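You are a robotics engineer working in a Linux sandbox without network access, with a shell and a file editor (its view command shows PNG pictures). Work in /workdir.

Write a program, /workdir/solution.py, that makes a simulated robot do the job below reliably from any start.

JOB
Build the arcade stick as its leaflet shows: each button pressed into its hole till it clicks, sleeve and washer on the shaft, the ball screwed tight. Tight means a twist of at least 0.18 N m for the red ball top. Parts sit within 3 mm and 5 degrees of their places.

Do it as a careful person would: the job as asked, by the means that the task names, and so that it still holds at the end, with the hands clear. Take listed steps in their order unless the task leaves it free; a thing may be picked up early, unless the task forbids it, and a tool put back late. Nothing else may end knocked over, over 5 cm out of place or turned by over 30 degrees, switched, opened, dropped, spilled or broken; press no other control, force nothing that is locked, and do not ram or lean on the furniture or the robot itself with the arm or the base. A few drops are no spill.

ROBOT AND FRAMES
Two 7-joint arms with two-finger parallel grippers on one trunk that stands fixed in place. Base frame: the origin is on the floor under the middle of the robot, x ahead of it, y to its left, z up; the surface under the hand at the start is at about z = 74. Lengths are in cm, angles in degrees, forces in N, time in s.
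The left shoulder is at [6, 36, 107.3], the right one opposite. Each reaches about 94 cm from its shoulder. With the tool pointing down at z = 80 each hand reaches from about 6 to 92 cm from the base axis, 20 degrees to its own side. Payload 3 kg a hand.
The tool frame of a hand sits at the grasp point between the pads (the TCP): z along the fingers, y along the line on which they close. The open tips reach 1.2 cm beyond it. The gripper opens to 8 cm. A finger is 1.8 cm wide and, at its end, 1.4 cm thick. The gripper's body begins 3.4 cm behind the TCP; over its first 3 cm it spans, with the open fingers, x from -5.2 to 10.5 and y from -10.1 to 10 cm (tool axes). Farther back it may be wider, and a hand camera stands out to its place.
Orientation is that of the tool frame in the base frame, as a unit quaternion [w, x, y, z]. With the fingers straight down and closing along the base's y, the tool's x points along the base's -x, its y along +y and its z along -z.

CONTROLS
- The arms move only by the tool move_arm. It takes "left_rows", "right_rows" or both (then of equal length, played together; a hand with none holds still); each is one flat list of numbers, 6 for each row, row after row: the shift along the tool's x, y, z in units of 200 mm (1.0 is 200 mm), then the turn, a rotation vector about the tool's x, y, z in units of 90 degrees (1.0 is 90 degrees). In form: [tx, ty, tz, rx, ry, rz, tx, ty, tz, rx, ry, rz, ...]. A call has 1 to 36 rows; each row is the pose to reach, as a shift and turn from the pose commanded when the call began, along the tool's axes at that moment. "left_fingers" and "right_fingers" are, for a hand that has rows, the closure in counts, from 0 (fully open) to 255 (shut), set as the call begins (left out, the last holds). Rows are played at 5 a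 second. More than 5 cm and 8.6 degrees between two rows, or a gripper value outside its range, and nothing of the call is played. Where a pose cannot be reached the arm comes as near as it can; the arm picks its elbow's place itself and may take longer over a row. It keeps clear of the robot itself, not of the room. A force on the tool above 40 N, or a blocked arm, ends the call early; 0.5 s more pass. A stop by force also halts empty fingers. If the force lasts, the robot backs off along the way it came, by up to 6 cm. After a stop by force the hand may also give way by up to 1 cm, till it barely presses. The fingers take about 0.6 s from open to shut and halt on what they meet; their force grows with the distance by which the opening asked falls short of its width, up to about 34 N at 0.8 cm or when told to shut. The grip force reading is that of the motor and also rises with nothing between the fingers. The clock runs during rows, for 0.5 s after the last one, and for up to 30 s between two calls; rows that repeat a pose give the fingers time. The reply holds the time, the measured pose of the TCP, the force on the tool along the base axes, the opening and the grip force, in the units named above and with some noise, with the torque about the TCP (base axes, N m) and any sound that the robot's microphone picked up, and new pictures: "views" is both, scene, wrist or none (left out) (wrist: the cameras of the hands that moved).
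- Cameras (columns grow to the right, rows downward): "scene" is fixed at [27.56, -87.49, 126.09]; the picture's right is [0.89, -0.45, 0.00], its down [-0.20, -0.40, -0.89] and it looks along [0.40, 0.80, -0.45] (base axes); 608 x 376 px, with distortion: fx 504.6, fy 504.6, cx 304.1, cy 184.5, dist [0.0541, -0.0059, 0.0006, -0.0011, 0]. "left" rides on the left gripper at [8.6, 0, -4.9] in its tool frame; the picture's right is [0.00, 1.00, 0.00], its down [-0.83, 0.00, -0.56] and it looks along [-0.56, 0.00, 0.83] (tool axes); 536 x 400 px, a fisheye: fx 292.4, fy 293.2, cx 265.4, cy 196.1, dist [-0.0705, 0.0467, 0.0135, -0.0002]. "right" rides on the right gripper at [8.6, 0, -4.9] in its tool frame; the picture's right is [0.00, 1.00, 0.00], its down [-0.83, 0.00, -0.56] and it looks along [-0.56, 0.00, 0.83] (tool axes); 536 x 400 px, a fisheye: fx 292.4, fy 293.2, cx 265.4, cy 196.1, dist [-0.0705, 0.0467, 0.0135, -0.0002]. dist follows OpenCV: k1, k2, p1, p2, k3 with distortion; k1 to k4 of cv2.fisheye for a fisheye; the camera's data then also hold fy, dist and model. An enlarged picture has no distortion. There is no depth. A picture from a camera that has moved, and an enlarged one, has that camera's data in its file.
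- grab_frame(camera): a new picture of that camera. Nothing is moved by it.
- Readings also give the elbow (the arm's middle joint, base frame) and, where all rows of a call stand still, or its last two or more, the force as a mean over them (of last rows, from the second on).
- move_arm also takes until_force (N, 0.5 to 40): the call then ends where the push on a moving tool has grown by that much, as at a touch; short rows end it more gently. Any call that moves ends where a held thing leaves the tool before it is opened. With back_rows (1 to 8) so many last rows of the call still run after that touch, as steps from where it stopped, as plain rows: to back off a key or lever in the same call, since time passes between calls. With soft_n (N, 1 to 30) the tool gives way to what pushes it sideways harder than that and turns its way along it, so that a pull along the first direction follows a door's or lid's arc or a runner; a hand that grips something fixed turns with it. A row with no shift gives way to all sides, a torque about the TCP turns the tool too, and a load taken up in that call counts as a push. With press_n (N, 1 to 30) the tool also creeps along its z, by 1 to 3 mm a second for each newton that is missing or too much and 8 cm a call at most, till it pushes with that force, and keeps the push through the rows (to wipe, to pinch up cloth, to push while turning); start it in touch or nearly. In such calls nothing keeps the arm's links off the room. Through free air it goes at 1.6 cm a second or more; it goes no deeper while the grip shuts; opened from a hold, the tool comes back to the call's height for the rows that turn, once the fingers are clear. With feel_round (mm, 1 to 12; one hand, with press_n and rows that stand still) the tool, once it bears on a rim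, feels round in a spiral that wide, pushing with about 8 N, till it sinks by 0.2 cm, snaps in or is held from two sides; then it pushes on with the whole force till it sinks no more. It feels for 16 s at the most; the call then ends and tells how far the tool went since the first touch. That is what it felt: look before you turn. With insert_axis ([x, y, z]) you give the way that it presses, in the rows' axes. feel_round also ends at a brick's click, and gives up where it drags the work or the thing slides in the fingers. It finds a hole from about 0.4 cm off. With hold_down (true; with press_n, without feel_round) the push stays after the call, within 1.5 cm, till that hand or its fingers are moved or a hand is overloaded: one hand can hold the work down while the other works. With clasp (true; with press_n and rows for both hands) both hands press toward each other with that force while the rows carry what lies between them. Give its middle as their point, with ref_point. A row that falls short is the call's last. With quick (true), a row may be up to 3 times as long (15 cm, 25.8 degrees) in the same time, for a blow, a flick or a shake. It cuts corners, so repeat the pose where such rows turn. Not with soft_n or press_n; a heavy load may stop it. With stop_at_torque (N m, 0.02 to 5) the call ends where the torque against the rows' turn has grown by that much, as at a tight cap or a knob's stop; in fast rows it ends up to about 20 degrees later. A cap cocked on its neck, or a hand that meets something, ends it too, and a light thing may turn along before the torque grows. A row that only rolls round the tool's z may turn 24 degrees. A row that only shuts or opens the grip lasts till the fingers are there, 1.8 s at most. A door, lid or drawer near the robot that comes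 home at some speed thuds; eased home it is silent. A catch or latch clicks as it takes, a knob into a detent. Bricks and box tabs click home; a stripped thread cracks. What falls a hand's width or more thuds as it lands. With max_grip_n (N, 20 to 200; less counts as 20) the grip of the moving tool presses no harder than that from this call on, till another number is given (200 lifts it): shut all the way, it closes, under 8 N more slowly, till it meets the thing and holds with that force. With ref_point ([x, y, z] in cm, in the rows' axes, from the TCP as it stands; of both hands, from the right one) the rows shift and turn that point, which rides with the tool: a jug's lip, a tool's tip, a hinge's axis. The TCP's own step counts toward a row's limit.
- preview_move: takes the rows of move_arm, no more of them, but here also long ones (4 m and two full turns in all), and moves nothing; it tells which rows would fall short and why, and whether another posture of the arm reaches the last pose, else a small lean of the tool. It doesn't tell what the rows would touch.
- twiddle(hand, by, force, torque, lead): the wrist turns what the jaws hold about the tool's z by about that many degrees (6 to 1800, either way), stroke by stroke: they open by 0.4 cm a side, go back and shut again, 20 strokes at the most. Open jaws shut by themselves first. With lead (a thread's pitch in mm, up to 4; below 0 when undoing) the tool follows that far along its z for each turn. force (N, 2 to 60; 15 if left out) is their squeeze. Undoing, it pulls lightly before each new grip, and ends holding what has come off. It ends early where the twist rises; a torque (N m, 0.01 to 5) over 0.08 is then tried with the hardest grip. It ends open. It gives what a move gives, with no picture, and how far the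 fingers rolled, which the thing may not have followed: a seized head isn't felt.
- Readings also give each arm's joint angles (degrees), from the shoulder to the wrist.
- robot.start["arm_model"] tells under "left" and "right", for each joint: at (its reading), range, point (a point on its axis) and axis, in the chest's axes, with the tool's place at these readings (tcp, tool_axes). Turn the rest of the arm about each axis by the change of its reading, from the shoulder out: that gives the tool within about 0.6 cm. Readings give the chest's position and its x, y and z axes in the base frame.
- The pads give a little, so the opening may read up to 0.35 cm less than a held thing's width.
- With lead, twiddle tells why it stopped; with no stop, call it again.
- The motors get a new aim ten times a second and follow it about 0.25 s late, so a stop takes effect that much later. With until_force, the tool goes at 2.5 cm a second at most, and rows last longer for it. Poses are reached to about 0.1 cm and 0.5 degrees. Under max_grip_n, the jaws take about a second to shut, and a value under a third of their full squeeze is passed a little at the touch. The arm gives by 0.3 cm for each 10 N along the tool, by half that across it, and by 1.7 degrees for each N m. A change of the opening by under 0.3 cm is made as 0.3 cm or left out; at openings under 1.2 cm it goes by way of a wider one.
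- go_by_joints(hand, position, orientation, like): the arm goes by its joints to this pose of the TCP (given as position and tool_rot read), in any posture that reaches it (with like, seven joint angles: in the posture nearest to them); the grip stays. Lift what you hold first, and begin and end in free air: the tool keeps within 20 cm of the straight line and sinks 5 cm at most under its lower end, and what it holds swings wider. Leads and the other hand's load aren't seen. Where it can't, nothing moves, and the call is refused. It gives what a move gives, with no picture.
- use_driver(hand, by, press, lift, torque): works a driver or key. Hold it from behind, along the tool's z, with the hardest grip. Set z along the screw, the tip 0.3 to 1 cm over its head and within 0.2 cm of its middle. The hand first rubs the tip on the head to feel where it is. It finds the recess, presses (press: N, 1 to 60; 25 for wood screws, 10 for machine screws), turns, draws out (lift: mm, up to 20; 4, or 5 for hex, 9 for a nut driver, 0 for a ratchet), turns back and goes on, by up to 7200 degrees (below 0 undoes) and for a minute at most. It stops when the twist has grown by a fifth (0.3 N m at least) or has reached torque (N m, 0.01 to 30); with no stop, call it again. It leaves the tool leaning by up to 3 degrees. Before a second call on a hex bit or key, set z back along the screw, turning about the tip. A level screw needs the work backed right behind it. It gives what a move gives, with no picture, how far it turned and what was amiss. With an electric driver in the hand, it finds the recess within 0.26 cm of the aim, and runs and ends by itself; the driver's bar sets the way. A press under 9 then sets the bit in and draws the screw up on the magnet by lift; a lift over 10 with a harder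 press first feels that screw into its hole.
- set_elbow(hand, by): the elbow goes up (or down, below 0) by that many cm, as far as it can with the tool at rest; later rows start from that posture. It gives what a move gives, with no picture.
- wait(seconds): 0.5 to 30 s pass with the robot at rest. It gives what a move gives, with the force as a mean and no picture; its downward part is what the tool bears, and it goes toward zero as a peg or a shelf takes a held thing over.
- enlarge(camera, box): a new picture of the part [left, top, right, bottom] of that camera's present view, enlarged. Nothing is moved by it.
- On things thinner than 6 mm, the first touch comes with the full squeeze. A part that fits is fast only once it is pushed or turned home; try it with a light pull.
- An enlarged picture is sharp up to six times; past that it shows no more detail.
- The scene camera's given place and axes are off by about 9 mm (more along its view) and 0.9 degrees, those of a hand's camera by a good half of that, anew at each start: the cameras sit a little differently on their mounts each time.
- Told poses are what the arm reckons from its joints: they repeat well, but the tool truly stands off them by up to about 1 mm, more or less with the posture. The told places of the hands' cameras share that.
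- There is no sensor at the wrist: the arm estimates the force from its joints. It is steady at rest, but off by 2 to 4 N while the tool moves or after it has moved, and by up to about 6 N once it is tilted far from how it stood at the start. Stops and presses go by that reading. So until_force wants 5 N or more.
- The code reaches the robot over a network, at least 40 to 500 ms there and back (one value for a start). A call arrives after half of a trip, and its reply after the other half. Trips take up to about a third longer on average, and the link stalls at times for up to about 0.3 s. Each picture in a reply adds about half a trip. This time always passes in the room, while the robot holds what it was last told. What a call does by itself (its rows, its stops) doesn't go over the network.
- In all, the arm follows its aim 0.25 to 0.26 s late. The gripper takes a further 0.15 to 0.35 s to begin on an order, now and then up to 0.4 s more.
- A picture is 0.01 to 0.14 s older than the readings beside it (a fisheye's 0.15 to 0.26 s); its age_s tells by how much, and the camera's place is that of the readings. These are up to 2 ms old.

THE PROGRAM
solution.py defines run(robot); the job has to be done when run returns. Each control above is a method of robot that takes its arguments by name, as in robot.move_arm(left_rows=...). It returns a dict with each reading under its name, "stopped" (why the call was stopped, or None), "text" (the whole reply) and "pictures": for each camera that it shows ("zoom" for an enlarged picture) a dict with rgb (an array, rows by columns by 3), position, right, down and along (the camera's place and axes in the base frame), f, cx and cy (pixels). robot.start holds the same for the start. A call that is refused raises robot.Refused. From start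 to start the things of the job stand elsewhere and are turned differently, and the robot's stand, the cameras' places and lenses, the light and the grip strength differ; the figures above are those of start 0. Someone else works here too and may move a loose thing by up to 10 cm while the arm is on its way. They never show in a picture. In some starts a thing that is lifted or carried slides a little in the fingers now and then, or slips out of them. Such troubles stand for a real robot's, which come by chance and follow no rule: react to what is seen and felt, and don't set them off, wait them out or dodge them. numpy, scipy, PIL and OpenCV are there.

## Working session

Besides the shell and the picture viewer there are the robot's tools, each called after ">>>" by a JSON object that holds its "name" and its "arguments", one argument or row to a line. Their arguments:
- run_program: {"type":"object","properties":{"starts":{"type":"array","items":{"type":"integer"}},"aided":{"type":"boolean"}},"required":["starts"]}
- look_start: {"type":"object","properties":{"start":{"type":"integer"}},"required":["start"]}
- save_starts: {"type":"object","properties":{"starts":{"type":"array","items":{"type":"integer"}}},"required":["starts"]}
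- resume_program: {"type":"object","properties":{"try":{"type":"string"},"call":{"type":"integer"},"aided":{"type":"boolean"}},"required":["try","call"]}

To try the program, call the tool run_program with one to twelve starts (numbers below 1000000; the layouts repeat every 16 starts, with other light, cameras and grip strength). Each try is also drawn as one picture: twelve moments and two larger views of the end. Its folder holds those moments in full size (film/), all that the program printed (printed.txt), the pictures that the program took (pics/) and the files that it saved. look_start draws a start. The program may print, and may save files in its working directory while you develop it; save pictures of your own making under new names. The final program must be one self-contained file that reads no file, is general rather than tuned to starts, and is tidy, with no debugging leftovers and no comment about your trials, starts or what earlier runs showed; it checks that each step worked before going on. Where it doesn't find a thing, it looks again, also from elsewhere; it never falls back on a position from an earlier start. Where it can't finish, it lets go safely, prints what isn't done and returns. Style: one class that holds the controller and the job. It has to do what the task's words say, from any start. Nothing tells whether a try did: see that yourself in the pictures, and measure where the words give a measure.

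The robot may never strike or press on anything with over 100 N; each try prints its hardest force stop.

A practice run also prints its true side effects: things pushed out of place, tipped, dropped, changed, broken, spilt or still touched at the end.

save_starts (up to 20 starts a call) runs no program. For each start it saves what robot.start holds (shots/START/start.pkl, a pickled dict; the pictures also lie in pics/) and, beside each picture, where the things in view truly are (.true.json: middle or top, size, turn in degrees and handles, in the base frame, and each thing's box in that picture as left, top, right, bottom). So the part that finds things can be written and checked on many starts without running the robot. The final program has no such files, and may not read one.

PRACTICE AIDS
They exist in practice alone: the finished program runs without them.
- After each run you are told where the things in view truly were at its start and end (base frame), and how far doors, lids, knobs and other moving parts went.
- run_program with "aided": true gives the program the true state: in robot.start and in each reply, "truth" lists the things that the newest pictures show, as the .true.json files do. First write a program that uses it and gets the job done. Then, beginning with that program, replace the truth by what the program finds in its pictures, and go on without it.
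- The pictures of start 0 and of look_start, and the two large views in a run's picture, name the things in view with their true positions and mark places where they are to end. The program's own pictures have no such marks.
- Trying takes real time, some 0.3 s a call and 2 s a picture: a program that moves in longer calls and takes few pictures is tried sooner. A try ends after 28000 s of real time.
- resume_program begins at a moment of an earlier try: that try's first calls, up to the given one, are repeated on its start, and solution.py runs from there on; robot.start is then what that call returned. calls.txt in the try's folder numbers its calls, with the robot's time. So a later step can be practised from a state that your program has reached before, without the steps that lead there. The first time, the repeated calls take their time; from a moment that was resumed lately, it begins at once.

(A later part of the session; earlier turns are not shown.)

View /workdir/pics/m0.png

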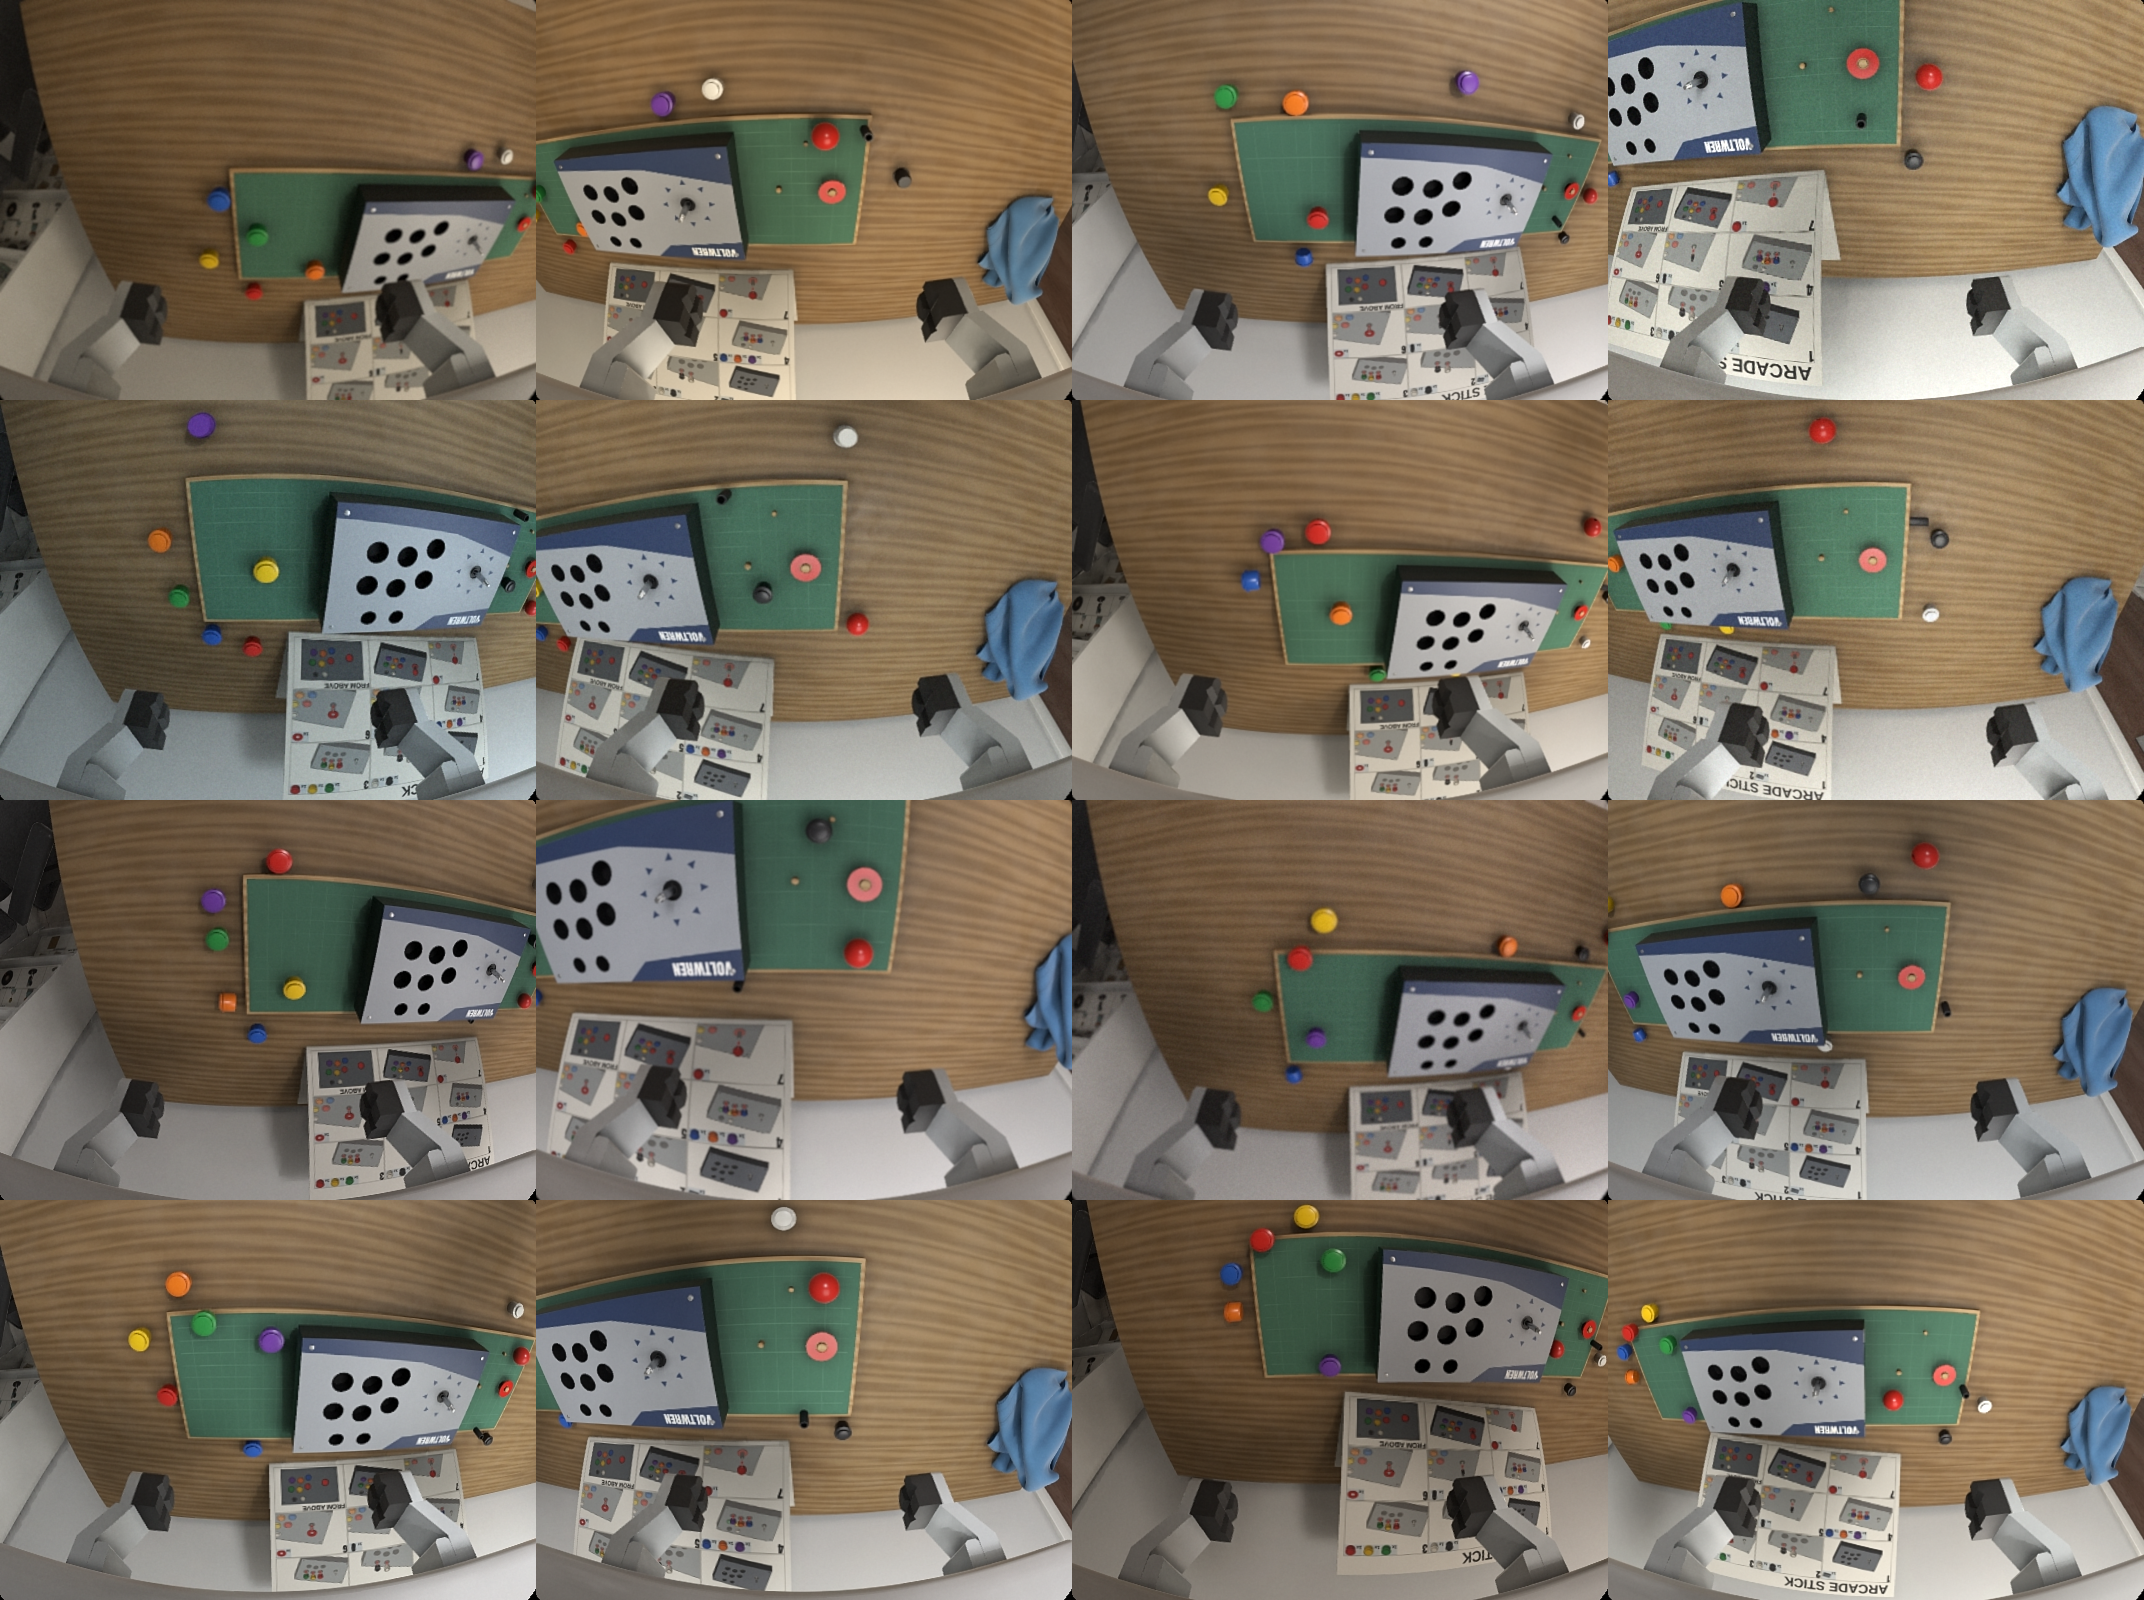

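```bash
mkdir -p /workdir/dev; cd /workdir; cat > dev/base.py <<'EOF'
import numpy as np, cv2, pickle, time
from scipy.spatial.transform import Rotation as Rot
DOWN = np.diag([-1.0, 1.0, -1.0])
def rz(a): return Rot.from_euler('z', a, degrees=True).as_matrix()
def ry(a): return Rot.from_euler('y', a, degrees=True).as_matrix()
def rx(a): return Rot.from_euler('x', a, degrees=True).as_matrix()
def q2m(q): return Rot.from_quat([q[1], q[2], q[3], q[0]]).as_matrix()
def m2q(R):
    q = Rot.from_matrix(R).as_quat(); return [float(q[3]), float(q[0]), float(q[1]), float(q[2])]
class B:
    def __init__(s, robot):
        s.r = robot; s.last = robot.start; s.n = 0
        s.cmd = {h: s.meas(h) for h in ('left', 'right')}
    def meas(s, h):
        return np.array(s.last[h + '_position'], float), q2m(s.last[h + '_tool_rot'])
    def rows(s, h, poses, step=4.5, ang=8.0):
        p0, R0 = s.cmd[h]; out = []; pa, Ra = p0, R0
        for pb, Rb in poses:
            rv = Rot.from_matrix(Ra.T @ Rb).as_rotvec()
            n = int(max(1, np.ceil(np.linalg.norm(pb - pa) / step), np.ceil(np.degrees(np.linalg.norm(rv)) / ang)))
            for i in range(1, n + 1):
                p = pa + (pb - pa) * i / n; R = Ra @ Rot.from_rotvec(rv * i / n).as_matrix()
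                out.append((p, R))
            pa, Ra = pb, Rb
        return out
    def flat(s, h, poses):
        p0, R0 = s.cmd[h]; o = []
        for p, R in poses:
            o += list(R0.T @ (p - p0) / 20) + list(Rot.from_matrix(R0.T @ R).as_rotvec() / (np.pi / 2))
        return [float(x) for x in o]
    def go(s, h, p, R=None, step=4.5, ang=8.0, hold=0, fingers=None, **kw):
        R = s.cmd[h][1] if R is None else R
        ps = s.rows(h, [(np.array(p, float), R)], step, ang); ps += [ps[-1]] * hold
        while ps:
            part, ps = ps[:18], ps[18:]
            a = {h + '_rows': s.flat(h, part)}
            if fingers is not None: a[h + '_fingers'] = fingers
            s.last = s.r.move_arm(**a, **kw)
            if s.last['stopped'] or 'press_n' in kw or 'soft_n' in kw:
                s.cmd[h] = s.meas(h); break
            s.cmd[h] = part[-1]
        return s.last
    def brief(s, h, tag=''):
        l = s.last
        extra = [x for x in l['text'].split('\n') if not x.startswith(('t:', 'left_', 'right_', 'chest', 'pictures'))]
        print(tag, 't', l['t'], l[h + '_position'], l[h + '_tool_rot'], 'F', l[h + '_contact_force'], 'T', l[h + '_torque'], 'w', l[h + '_width'], l[h + '_finger_force'], extra)
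    def snap(s, cam, name, box=None):
        r = s.r.grab_frame(camera=cam) if box is None else s.r.enlarge(camera=cam, box=box)
        p = r['pictures'][cam if box is None else 'zoom']
        pickle.dump({'pic': p, 'truth': r.get('truth'), 'last': {k: v for k, v in s.last.items() if k != 'pictures'}}, open(name + '.pkl', 'wb'))
        return r
EOF
cat > dev/e1.py <<'EOF'
def run(robot):
    b = B(robot)
    print(robot.start.keys())
    b.go('left', [60, 35, 106], DOWN)
    b.go('right', [68, -3, 100], ry(-25) @ DOWN); b.brief('right')
    print(b.last['text'])
    r = b.snap('right', 'leaf')
    print(r.keys()); print(r['text']); print(r.get('truth'))
    for i, box in enumerate([[100, 50, 436, 300], [120, 60, 270, 180], [260, 60, 410, 180], [120, 170, 270, 290], [260, 170, 410, 290]]):
        r = b.snap('right', 'leafz%d' % i, box)
    print(r['text']); print({k: v for k, v in r['pictures']['zoom'].items() if k != 'rgb'}, r['pictures']['zoom']['rgb'].shape)
    b.go('right', [62, -4, 100], ry(34) @ DOWN); b.brief('right')
    b.snap('right', 'case')
    b.snap('right', 'casez', [100, 50, 436, 300])
EOF
cat dev/base.py dev/e1.py > solution.py
```

```text
(no output)
```

>>> {"name": "run_program", "arguments": {
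  "starts": [1],
  "aided": true
}}

```text
start 1: the program ran to its end; ended at 9 s after 11 calls; force stops 0; side effects: none; picture: runs/003_start1/film.png
truly, at the start (base frame, cm): shaft sleeve middle [69.0, 23.7, 76.6], turned 162.0 degrees; red dust washer middle [61.5, 24.0, 76.5], turned -90.0 degrees; red arcade button middle [66.7, -24.9, 76.5], turned -77.0 degrees; yellow arcade button middle [63.1, -41.2, 75.3], turned -24.0 degrees; green arcade button middle [47.0, -36.9, 75.3], turned -1.0 degrees; blue arcade button middle [76.7, -27.9, 75.6], turned -77.0 degrees; orange arcade button middle [48.6, -27.3, 75.3], turned 99.0 degrees; purple arcade button middle [44.7, -4.3, 75.3], turned 98.0 degrees; white arcade button middle [47.8, 19.4, 75.3], turned 51.0 degrees; black arcade button middle [75.2, 30.8, 75.3], turned -26.0 degrees; red ball top middle [63.2, 32.2, 75.7], turned -103.0 degrees; arcade stick case middle [62.0, -4.0, 79.5], turned -90.0 degrees; arcade stick board middle [62.0, -4.0, 75.4], turned -90.0 degrees; arcade stick leaflet middle [88.0, -2.4, 87.3], turned -87.0 degrees
truly, at the end (base frame, cm): shaft sleeve middle [69.0, 23.7, 76.6], turned 162.0 degrees; red dust washer middle [61.5, 24.0, 76.5], turned -90.0 degrees; red arcade button middle [66.7, -24.9, 76.5], turned -77.0 degrees; yellow arcade button middle [63.1, -41.2, 75.3], turned -24.0 degrees; green arcade button middle [47.0, -36.9, 75.3], turned -1.0 degrees; blue arcade button middle [76.7, -27.9, 75.6], turned -77.0 degrees; orange arcade button middle [48.6, -27.3, 75.3], turned 99.0 degrees; purple arcade button middle [44.7, -4.3, 75.3], turned 98.0 degrees; white arcade button middle [47.8, 19.4, 75.3], turned 51.0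 degrees; black arcade button middle [75.2, 30.8, 75.3], turned -26.0 degrees; red ball top middle [63.2, 32.2, 75.7], turned -103.0 degrees; arcade stick case middle [62.0, -4.0, 79.5], turned -90.0 degrees; arcade stick board middle [62.0, -4.0, 75.4], turned -90.0 degrees; arcade stick leaflet middle [88.0, -2.4, 87.3], turned -87.0 degrees
keys(['stopped', 'text', 'taken', 'truth', 'pictures'])
taken
[{'name': 'shaft sleeve', 'centre': [69.0, 23.7, 76.6], 'size': [1.3, 1.3, 2.7], 'yaw': 162.0, 'tilt': 0, 'foot_top_z': [75.2, 77.9]}, {'name': 'red dust washer', 'centre': [61.5, 24.0, 76.5], 'size': [3.8, 3.8, 0.2], 'yaw': -90.0, 'tilt': 0, 'foot_top_z': [76.4, 76.6]}, {'name': 'red arcade button', 'centre': [66.7, -24.9, 76.5], 'size': [3.3, 3.3, 2.6], 'yaw': -77.0, 'tilt': 0, 'foot_top_z': [75.2, 77.8]}, {'name': 'yellow arcade button', 'centre': [63.1, -41.2, 75.3], 'size': [3.3, 3.3, 2.6], 'yaw': -24.0, 'tilt': 0, 'foot_top_z': [74.0, 76.6]}, {'name': 'green arcade button', 'centre': [47.0, -36.9, 75.3], 'size': [3.3, 3.3, 2.6], 'yaw': -1.0, 'tilt': 0, 'foot_top_z': [74.0, 76.6]}, {'name': 'blue arcade button', 'centre': [76.7, -27.9, 75.6], 'size': [3.3, 3.3, 2.6], 'yaw': -77.0, 'tilt': 83, 'foot_top_z': [73.1, 78.0]}, {'name': 'orange arcade button', 'centre': [48.6, -27.3, 75.3], 'size': [3.3, 3.3, 2.6], 'yaw': 99.0, 'tilt': 0, 'foot_top_z': [74.0, 76.6]}, {'name': 'purple arcade button', 'centre': [44.7, -4.3, 75.3], 'size': [3.3, 3.3, 2.6], 'yaw': 98.0, 'tilt': 0, 'foot_top_z': [74.0, 76.6]}, {'name': 'white arcade button', 'centre': [47.8, 19.4, 75.3], 'size': [2.7, 2.7, 2.6], 'yaw': 51.0, 'tilt': 0, 'foot_top_z': [74.0, 76.6]}, {'name': 'black arcade button', 'centre': [75.2, 30.8, 75.3], 'size': [2.7, 2.7, 2.6], 'yaw': -26.0, 'tilt': 0, 'foot_top_z': [74.0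, 76.6]}, {'name': 'red ball top', 'centre': [63.2, 32.2, 75.7], 'size': [3.5, 3.5, 3.3], 'yaw': -103.0, 'tilt': 0, 'foot_top_z': [74.0, 77.3]}, {'name': 'arcade stick case', 'centre': [62.0, -4.0, 79.5], 'size': [30.0, 19.0, 8.7], 'yaw': -90.0, 'tilt': 0, 'foot_top_z': [75.2, 83.9]}, {'name': 'arcade stick board', 'centre': [62.0, -4.0, 75.4], 'size': [66.0, 23.0, 2.9], 'yaw': -90.0, 'tilt': 0, 'foot_top_z': [74.0, 76.9]}, {'name': 'arcade stick leaflet', 'centre': [88.0, -2.4, 87.3], 'size': [42.0, 19.3, 26.5], 'yaw': -87.0, 'tilt': 0, 'foot_top_z': [74.0, 100.5]}]
3.08 times; it has an f, cx and cy of its own
{'position': array([ 58.11,  -3.05, 100.83]), 'right': array([-0.0022,  1.    ,  0.    ]), 'down': array([0.5114, 0.0012, 0.8594]), 'along': array([ 0.8593,  0.0019, -0.5114]), 'f': 902.0, 'cx': 17.2, 'cy': 144.6, 'age_s': 0.224} (536, 536, 3)
 t 8.1 [61.96, -4.01, 99.97] [-0.292, -0.002, 0.957, 0.001] F [-0.6, -0.5, -1.3] T [0.11, -0.12, -0.04] w 8.0 0.1 ["right joints allow a turn about the tool's z of: [90.0, -260.0]"]
```

```bash
cd /workdir; ls -R runs/003_start1; cat runs/003_start1/calls.txt; head -c 3000 runs/003_start1/printed.txt
```

```text
runs/003_start1:
calls.txt
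case.pkl
casez.pkl
film
film.png
leaf.pkl
leafz0.pkl
leafz1.pkl
leafz2.pkl
leafz3.pkl
leafz4.pkl
pics
printed.txt
solution.py

runs/003_start1/film:
00_0s.png
01_0s.png
02_0s.png
03_5s.png
04_5s.png
05_5s.png
06_5s.png
07_5s.png
08_5s.png
09_9s.png
10_9s.png
11_9s.png

runs/003_start1/pics:
000_left.json
000_left.png
000_right.json
000_right.png
000_scene.json
000_scene.png
003_right.json
003_right.png
004_zoom.json
004_zoom.png
005_zoom.json
005_zoom.png
006_zoom.json
006_zoom.png
007_zoom.json
007_zoom.png
009_zoom.json
009_zoom.png
011_right.json
011_right.png
012_zoom.json
012_zoom.png
1 1.2 s move_arm
2 3.7 s move_arm
3 3.9 s grab_frame
4 4.2 s enlarge
5 4.5 s enlarge
6 4.8 s enlarge
7 5.2 s enlarge
8 5.5 s enlarge
9 8.1 s move_arm
10 8.3 s grab_frame
11 8.6 s enlarge
dict_keys(['stopped', 'text', 't', 'left_position', 'left_tool_rot', 'left_contact_force', 'left_torque', 'left_width', 'left_finger_force', 'left_joint angles', 'left_elbow', 'right_position', 'right_tool_rot', 'right_contact_force', 'right_torque', 'right_width', 'right_finger_force', 'right_joint angles', 'right_elbow', 'chest position', 'chest axes', 'truth', 'pictures', 'arm_model'])
 t 3.7 [67.94, -3.03, 100.0] [0.216, -0.001, 0.976, 0.0] F [-0.5, 0.9, -0.2] T [-0.14, -0.1, -0.17] w 8.0 0.1 ["right joints allow a turn about the tool's z of: [120.0, -270.0]"]
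t: 3.7
left_position: [60.06, 34.96, 106.01]
left_tool_rot: [0.0, -0.001, 1.0, 0.0]
left_contact_force: [-1.8, 1.0, 0.9]
left_torque: [-0.03, -0.21, 0.17]
left_width: 8.0
left_finger_force: 0.1
left_joint angles: [1.1, -0.5, 0.0, 120.9, 0.0, 59.7, 1.2]
left_elbow: [14.01, 35.81, 139.0]
right_position: [67.94, -3.03, 100.0]
right_tool_rot: [0.216, -0.001, 0.976, 0.0]
right_contact_force: [-0.5, 0.9, -0.2]
right_torque: [-0.14, -0.1, -0.17]
right_width: 8.0
right_finger_force: 0.1
right_joint angles: [18.7, 22.3, 11.3, 106.1, -29.8, 33.1, 50.7]
right_elbow: [23.89, -28.18, 133.5]
right joints allow a turn about the tool's z of: [120.0, -270.0]
chest position: [-0.01, 0.01, 107.31]
chest axes: [[1.0, 0.0001, 0.0], [-0.0001, 1.0, 0.0], [0.0, 0.0, 1.0]]
dict_keys(['stopped', 'text', 'taken', 'truth', 'pictures'])
taken
[{'name': 'shaft sleeve', 'centre': [69.0, 23.7, 76.6], 'size': [1.3, 1.3, 2.7], 'yaw': 162.0, 'tilt': 0, 'foot_top_z': [75.2, 77.9]}, {'name': 'red dust washer', 'centre': [61.5, 24.0, 76.5], 'size': [3.8, 3.8, 0.2], 'yaw': -90.0, 'tilt': 0, 'foot_top_z': [76.4, 76.6]}, {'name': 'red arcade button', 'centre': [66.7, -24.9, 76.5], 'size': [3.3, 3.3, 2.6], 'yaw': -77.0, 'tilt': 0, 'foot_top_z': [75.2, 77.8]}, {'name': 'yellow arcade button', 'centre': [63.1, -41.2, 75.3], 'size': [3.3, 3.3, 2.6], 'yaw': -24.0, 'tilt': 0, 'foot_top_z': [74.0, 76.6]}, {'name': 'green arcade button', 'centre': [47.0, -36.9, 75.3], 'size': [3.3, 3.3, 2.6], 'yaw': -1.0, 'tilt': 0, 'foot_top_z': [74.0, 76.6]}, {'name': 'blue arcade button', 'centre': [76.7, -27.9, 75.6], 'size': [3.3, 3.3, 2.6], 'yaw': -77.0, 'tilt': 83, 'foot_top_z': [73.1, 78.0]}, {'name': 'orange arcade button', 'centre': [48.6, -27.3, 75.3], 'size': [3.3, 3.3, 2.6], 'yaw': 99.0, 'tilt': 0, 'foot_top_z': [74.0, 76.6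]}, {'name': 'purple arcade button', 'centre': [44.7, -4.3, 75.3], 'size': [3.3, 3.3, 2.6], 'yaw': 98.0, 'tilt': 0, 'foot_top_z': [74.0, 76.6]}, {'name': 'white arcade button', 'centre': [47.8, 19.4, 75.3], 'size': [2.7, 2.7, 2.6], 'yaw': 51.0, 'tilt': 0, 'foot_top_z': [74.0, 76.6]}, {'name': 'black arcade button', 'centre': [75.2, 30.8, 75.3], 'size': [2.7, 2.7, 2.6], 'yaw': -26.0, 'tilt': 0, 'foot_top_z': [74.0, 76.6]}, {'name': 'red ball top', 'centre': [63.2, 32.2, 75.7], 'size': [3.5, 3.5, 3.3], 'yaw': -103.0, 'tilt': 0, 'foot_top_z': [74.0, 77.3]}, {'name': 'arcade stick case', 'centre': [62.0, -4.0, 79.5], 'size'
```

View /workdir/runs/003_start1/pics/003_right.png

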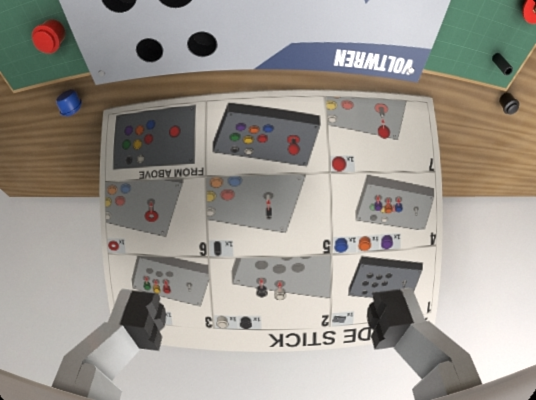

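View /workdir/runs/003_start1/pics/004_zoom.png

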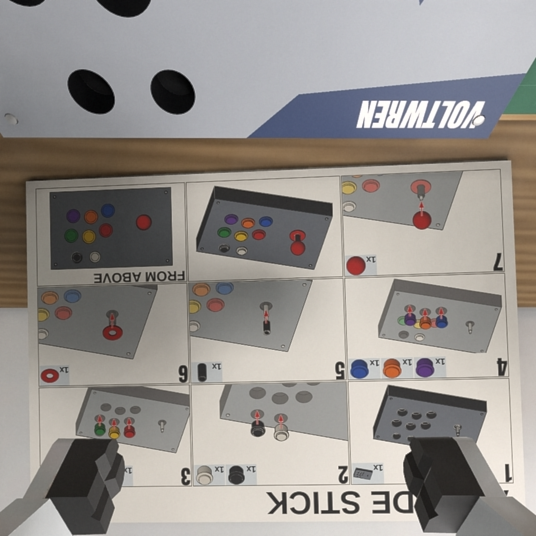

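View /workdir/runs/003_start1/pics/012_zoom.png

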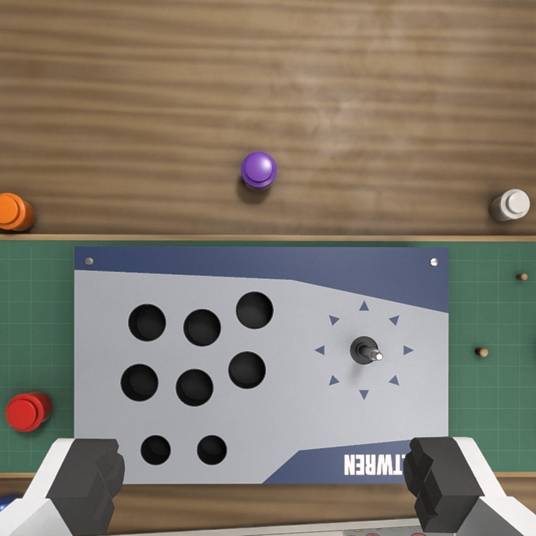

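View /workdir/runs/003_start1/film.png

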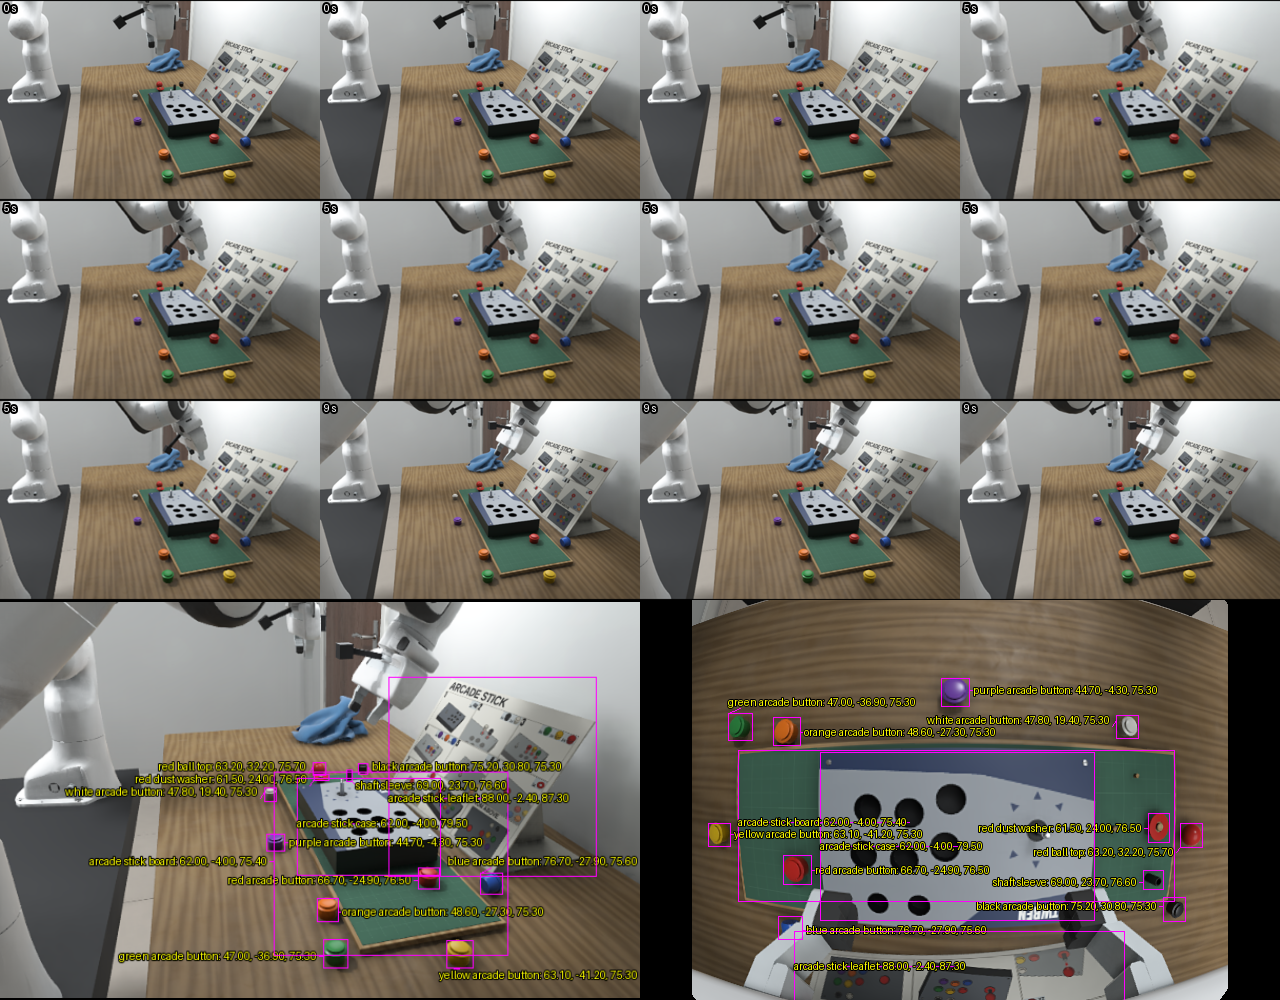

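```bash
cd /workdir; python3 -c "
from PIL import Image
W=Image.new('RGB',(536*3,536*3))
for f,pos in (('009',(0,0)),('007',(1,0)),('006',(0,1)),('005',(1,1))):
    W.paste(Image.open(f'runs/003_start1/pics/{f}_zoom.png').rotate(180).resize((804,804),Image.LANCZOS),(pos[0]*804,pos[1]*804))
W.save('pics/m0.png')
"
```

```text
(no output)
```

View /workdir/pics/m0.png

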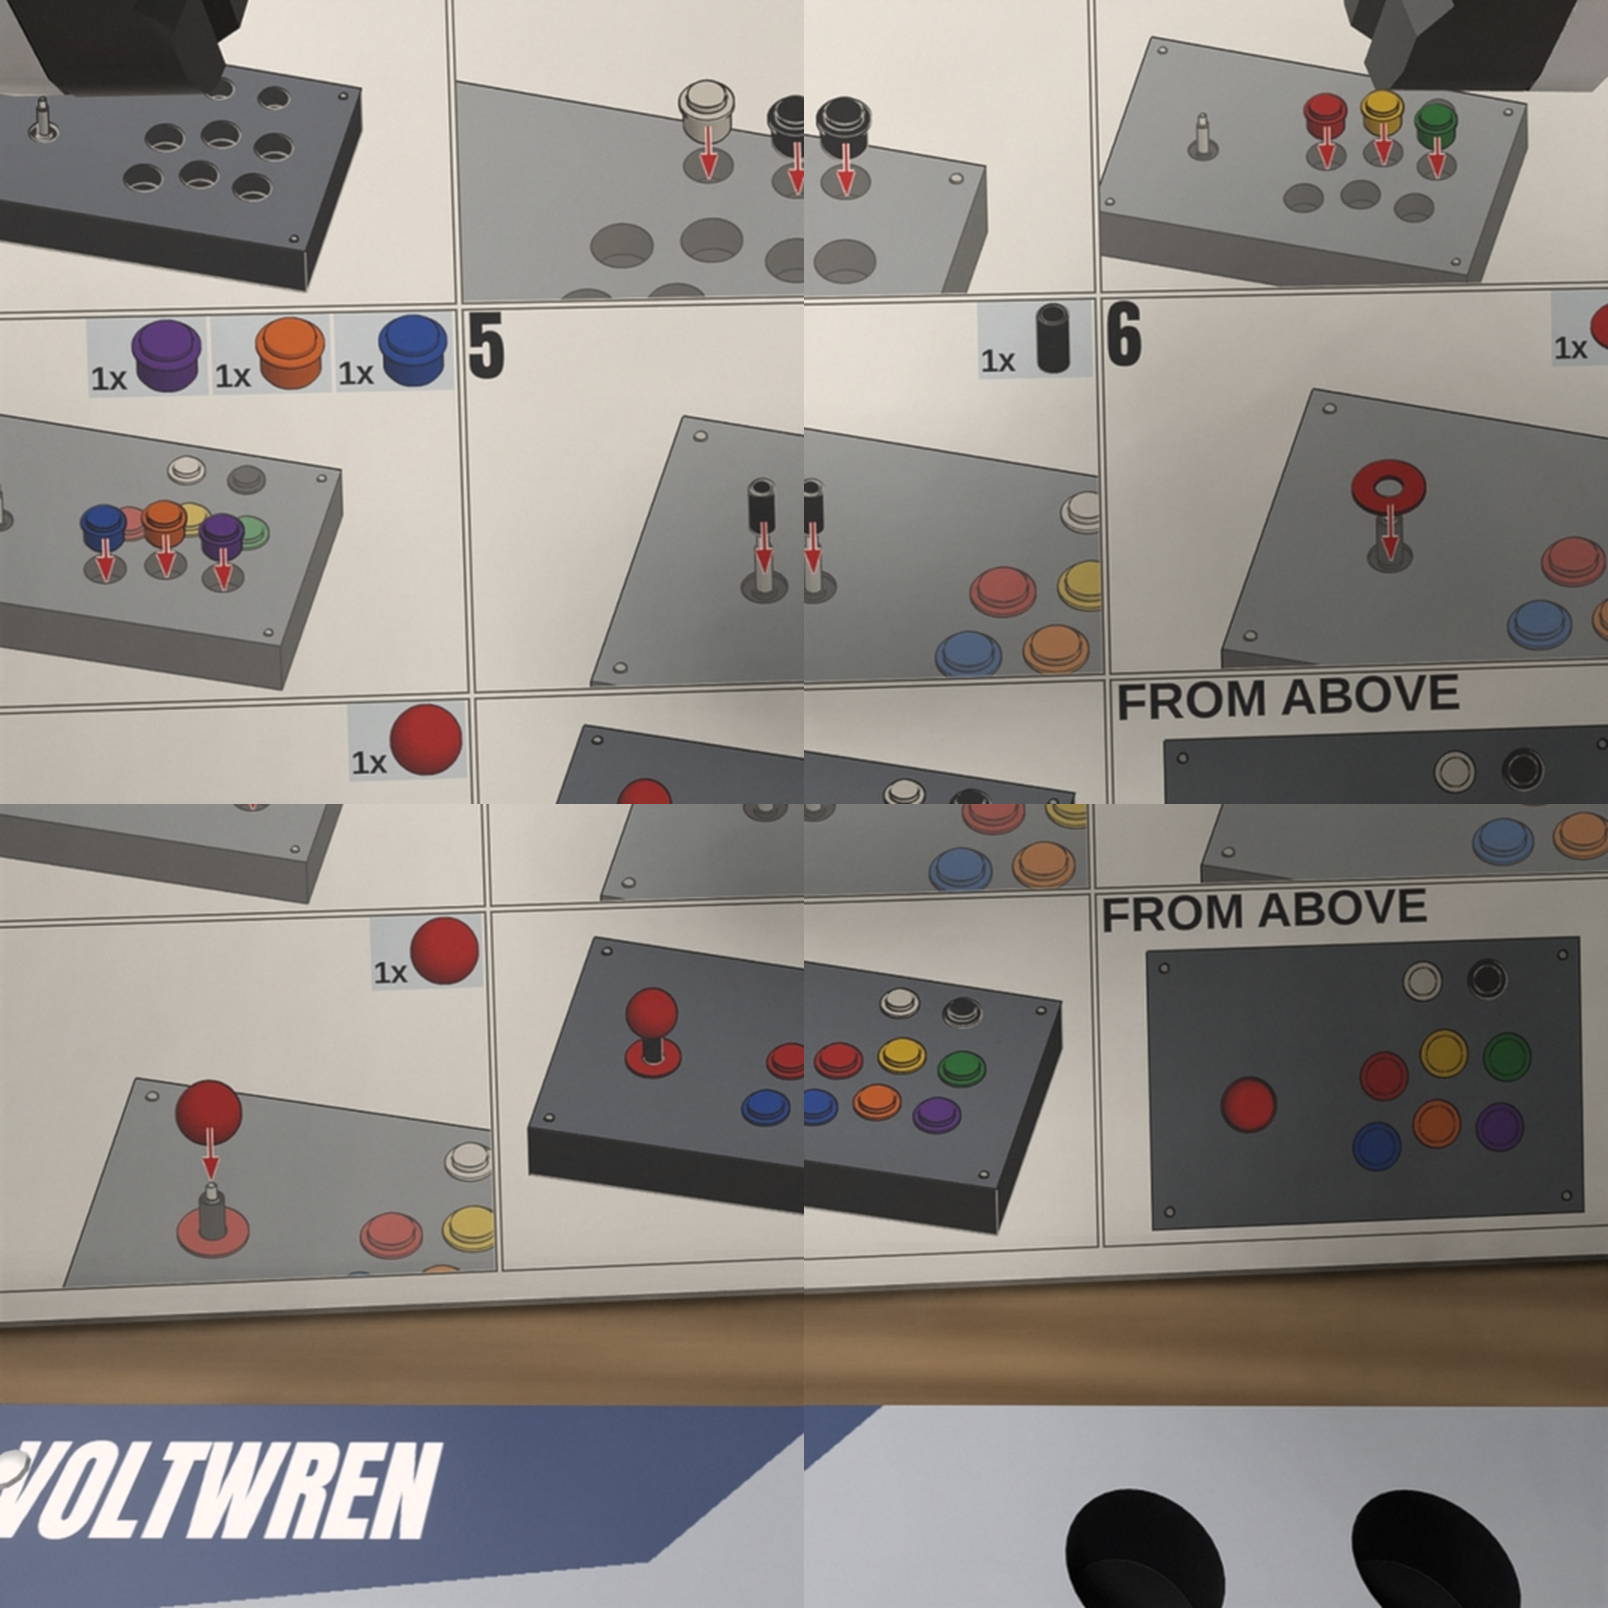

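```bash
cd /workdir; cat > dev/e2.py <<'EOF'
def proj(pic, P):
    d = np.array(P, float) - pic['position']; v = np.array([d @ pic['right'], d @ pic['down'], d @ pic['along']])
    if pic.get('model') == 'fisheye':
        r = np.hypot(v[0], v[1]); th = np.arctan2(r, v[2]); k = pic['dist']
        td = th * (1 + k[0]*th**2 + k[1]*th**4 + k[2]*th**6 + k[3]*th**8)
        return np.array([pic['f'] * td * v[0] / r + pic['cx'], pic['fy'] * td * v[1] / r + pic['cy']])
    return np.array([pic['f'] * v[0] / v[2] + pic['cx'], pic['f'] * v[1] / v[2] + pic['cy']])
def run(robot):
    b = B(robot)
    T = {t['name']: t for t in robot.start['truth']}
    c = np.array(T['arcade stick case']['centre'])
    def close(h, P, name, R=DOWN, dist=14, half=50):
        P = np.array(P, float)
        along = R @ np.array([-0.56, 0, 0.83]); cam = P - along * dist
        p = cam - R @ np.array([8.6, 0, -4.9])
        q = b.cmd[h][0].copy(); q[2] = 100
        b.go(h, q); b.go(h, [p[0], p[1], 100], R); b.go(h, p, R); b.brief(h, name)
        r = b.snap(h, name); u = proj(r['pictures'][h], P)
        b.snap(h, name + 'z', [int(u[0] - half), int(u[1] - half), int(u[0] + half), int(u[1] + half)])
    close('right', T['blue arcade button']['centre'], 'blue')
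    close('right', T['red arcade button']['centre'], 'red', ry(-25) @ DOWN, 20)
    close('left', T['red ball top']['centre'], 'ball')
    close('left', T['red ball top']['centre'], 'ball2', rz(-80) @ DOWN)
    close('left', T['shaft sleeve']['centre'], 'sleeve', DOWN)
    close('left', T['red dust washer']['centre'], 'washer', ry(-25) @ DOWN, 20)
    close('left', c + [-1, 8, 2.5], 'shaft', ry(-25) @ DOWN, 20)
    # look at the left gripper with the right camera
    b.go('left', [60, 22, 100], DOWN)
    b.go('right', [55, -20, 100], DOWN)
    b.go('right', [60, -10, 112], rz(90) @ ry(-45) @ DOWN); b.brief('right')
    b.snap('right', 'grip0')
    b.snap('right', 'grip0z', [130, 60, 400, 330])
    b.go('left', [60, 22, 100], rz(-90) @ DOWN); b.brief('left')
    b.snap('right', 'grip1z', [130, 60, 400, 330])
    b.go('left', [60, 22, 100], rz(-90) @ DOWN, fingers=150, hold=4); b.brief('left')
    b.snap('right', 'grip2z', [130, 60, 400, 330])
    b.go('left', [60, 22, 100], rz(-90) @ DOWN, fingers=255, hold=4); b.brief('left')
    b.snap('right', 'grip3z', [130, 60, 400, 330])
    b.snap('left', 'shut')
EOF
cat dev/base.py dev/e2.py > solution.py
python3 -c "
from PIL import Image
W=Image.new('RGB',(536*4,300*4))
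for i in range(16):
    W.paste(Image.open(f'shots/{i}/pics/000_right.png').crop((268,220,536,370)).resize((536,300),Image.LANCZOS).rotate(180),((i%4)*536,(i//4)*300))
W.save('pics/m0.png')
"
```

```text
(no output)
```

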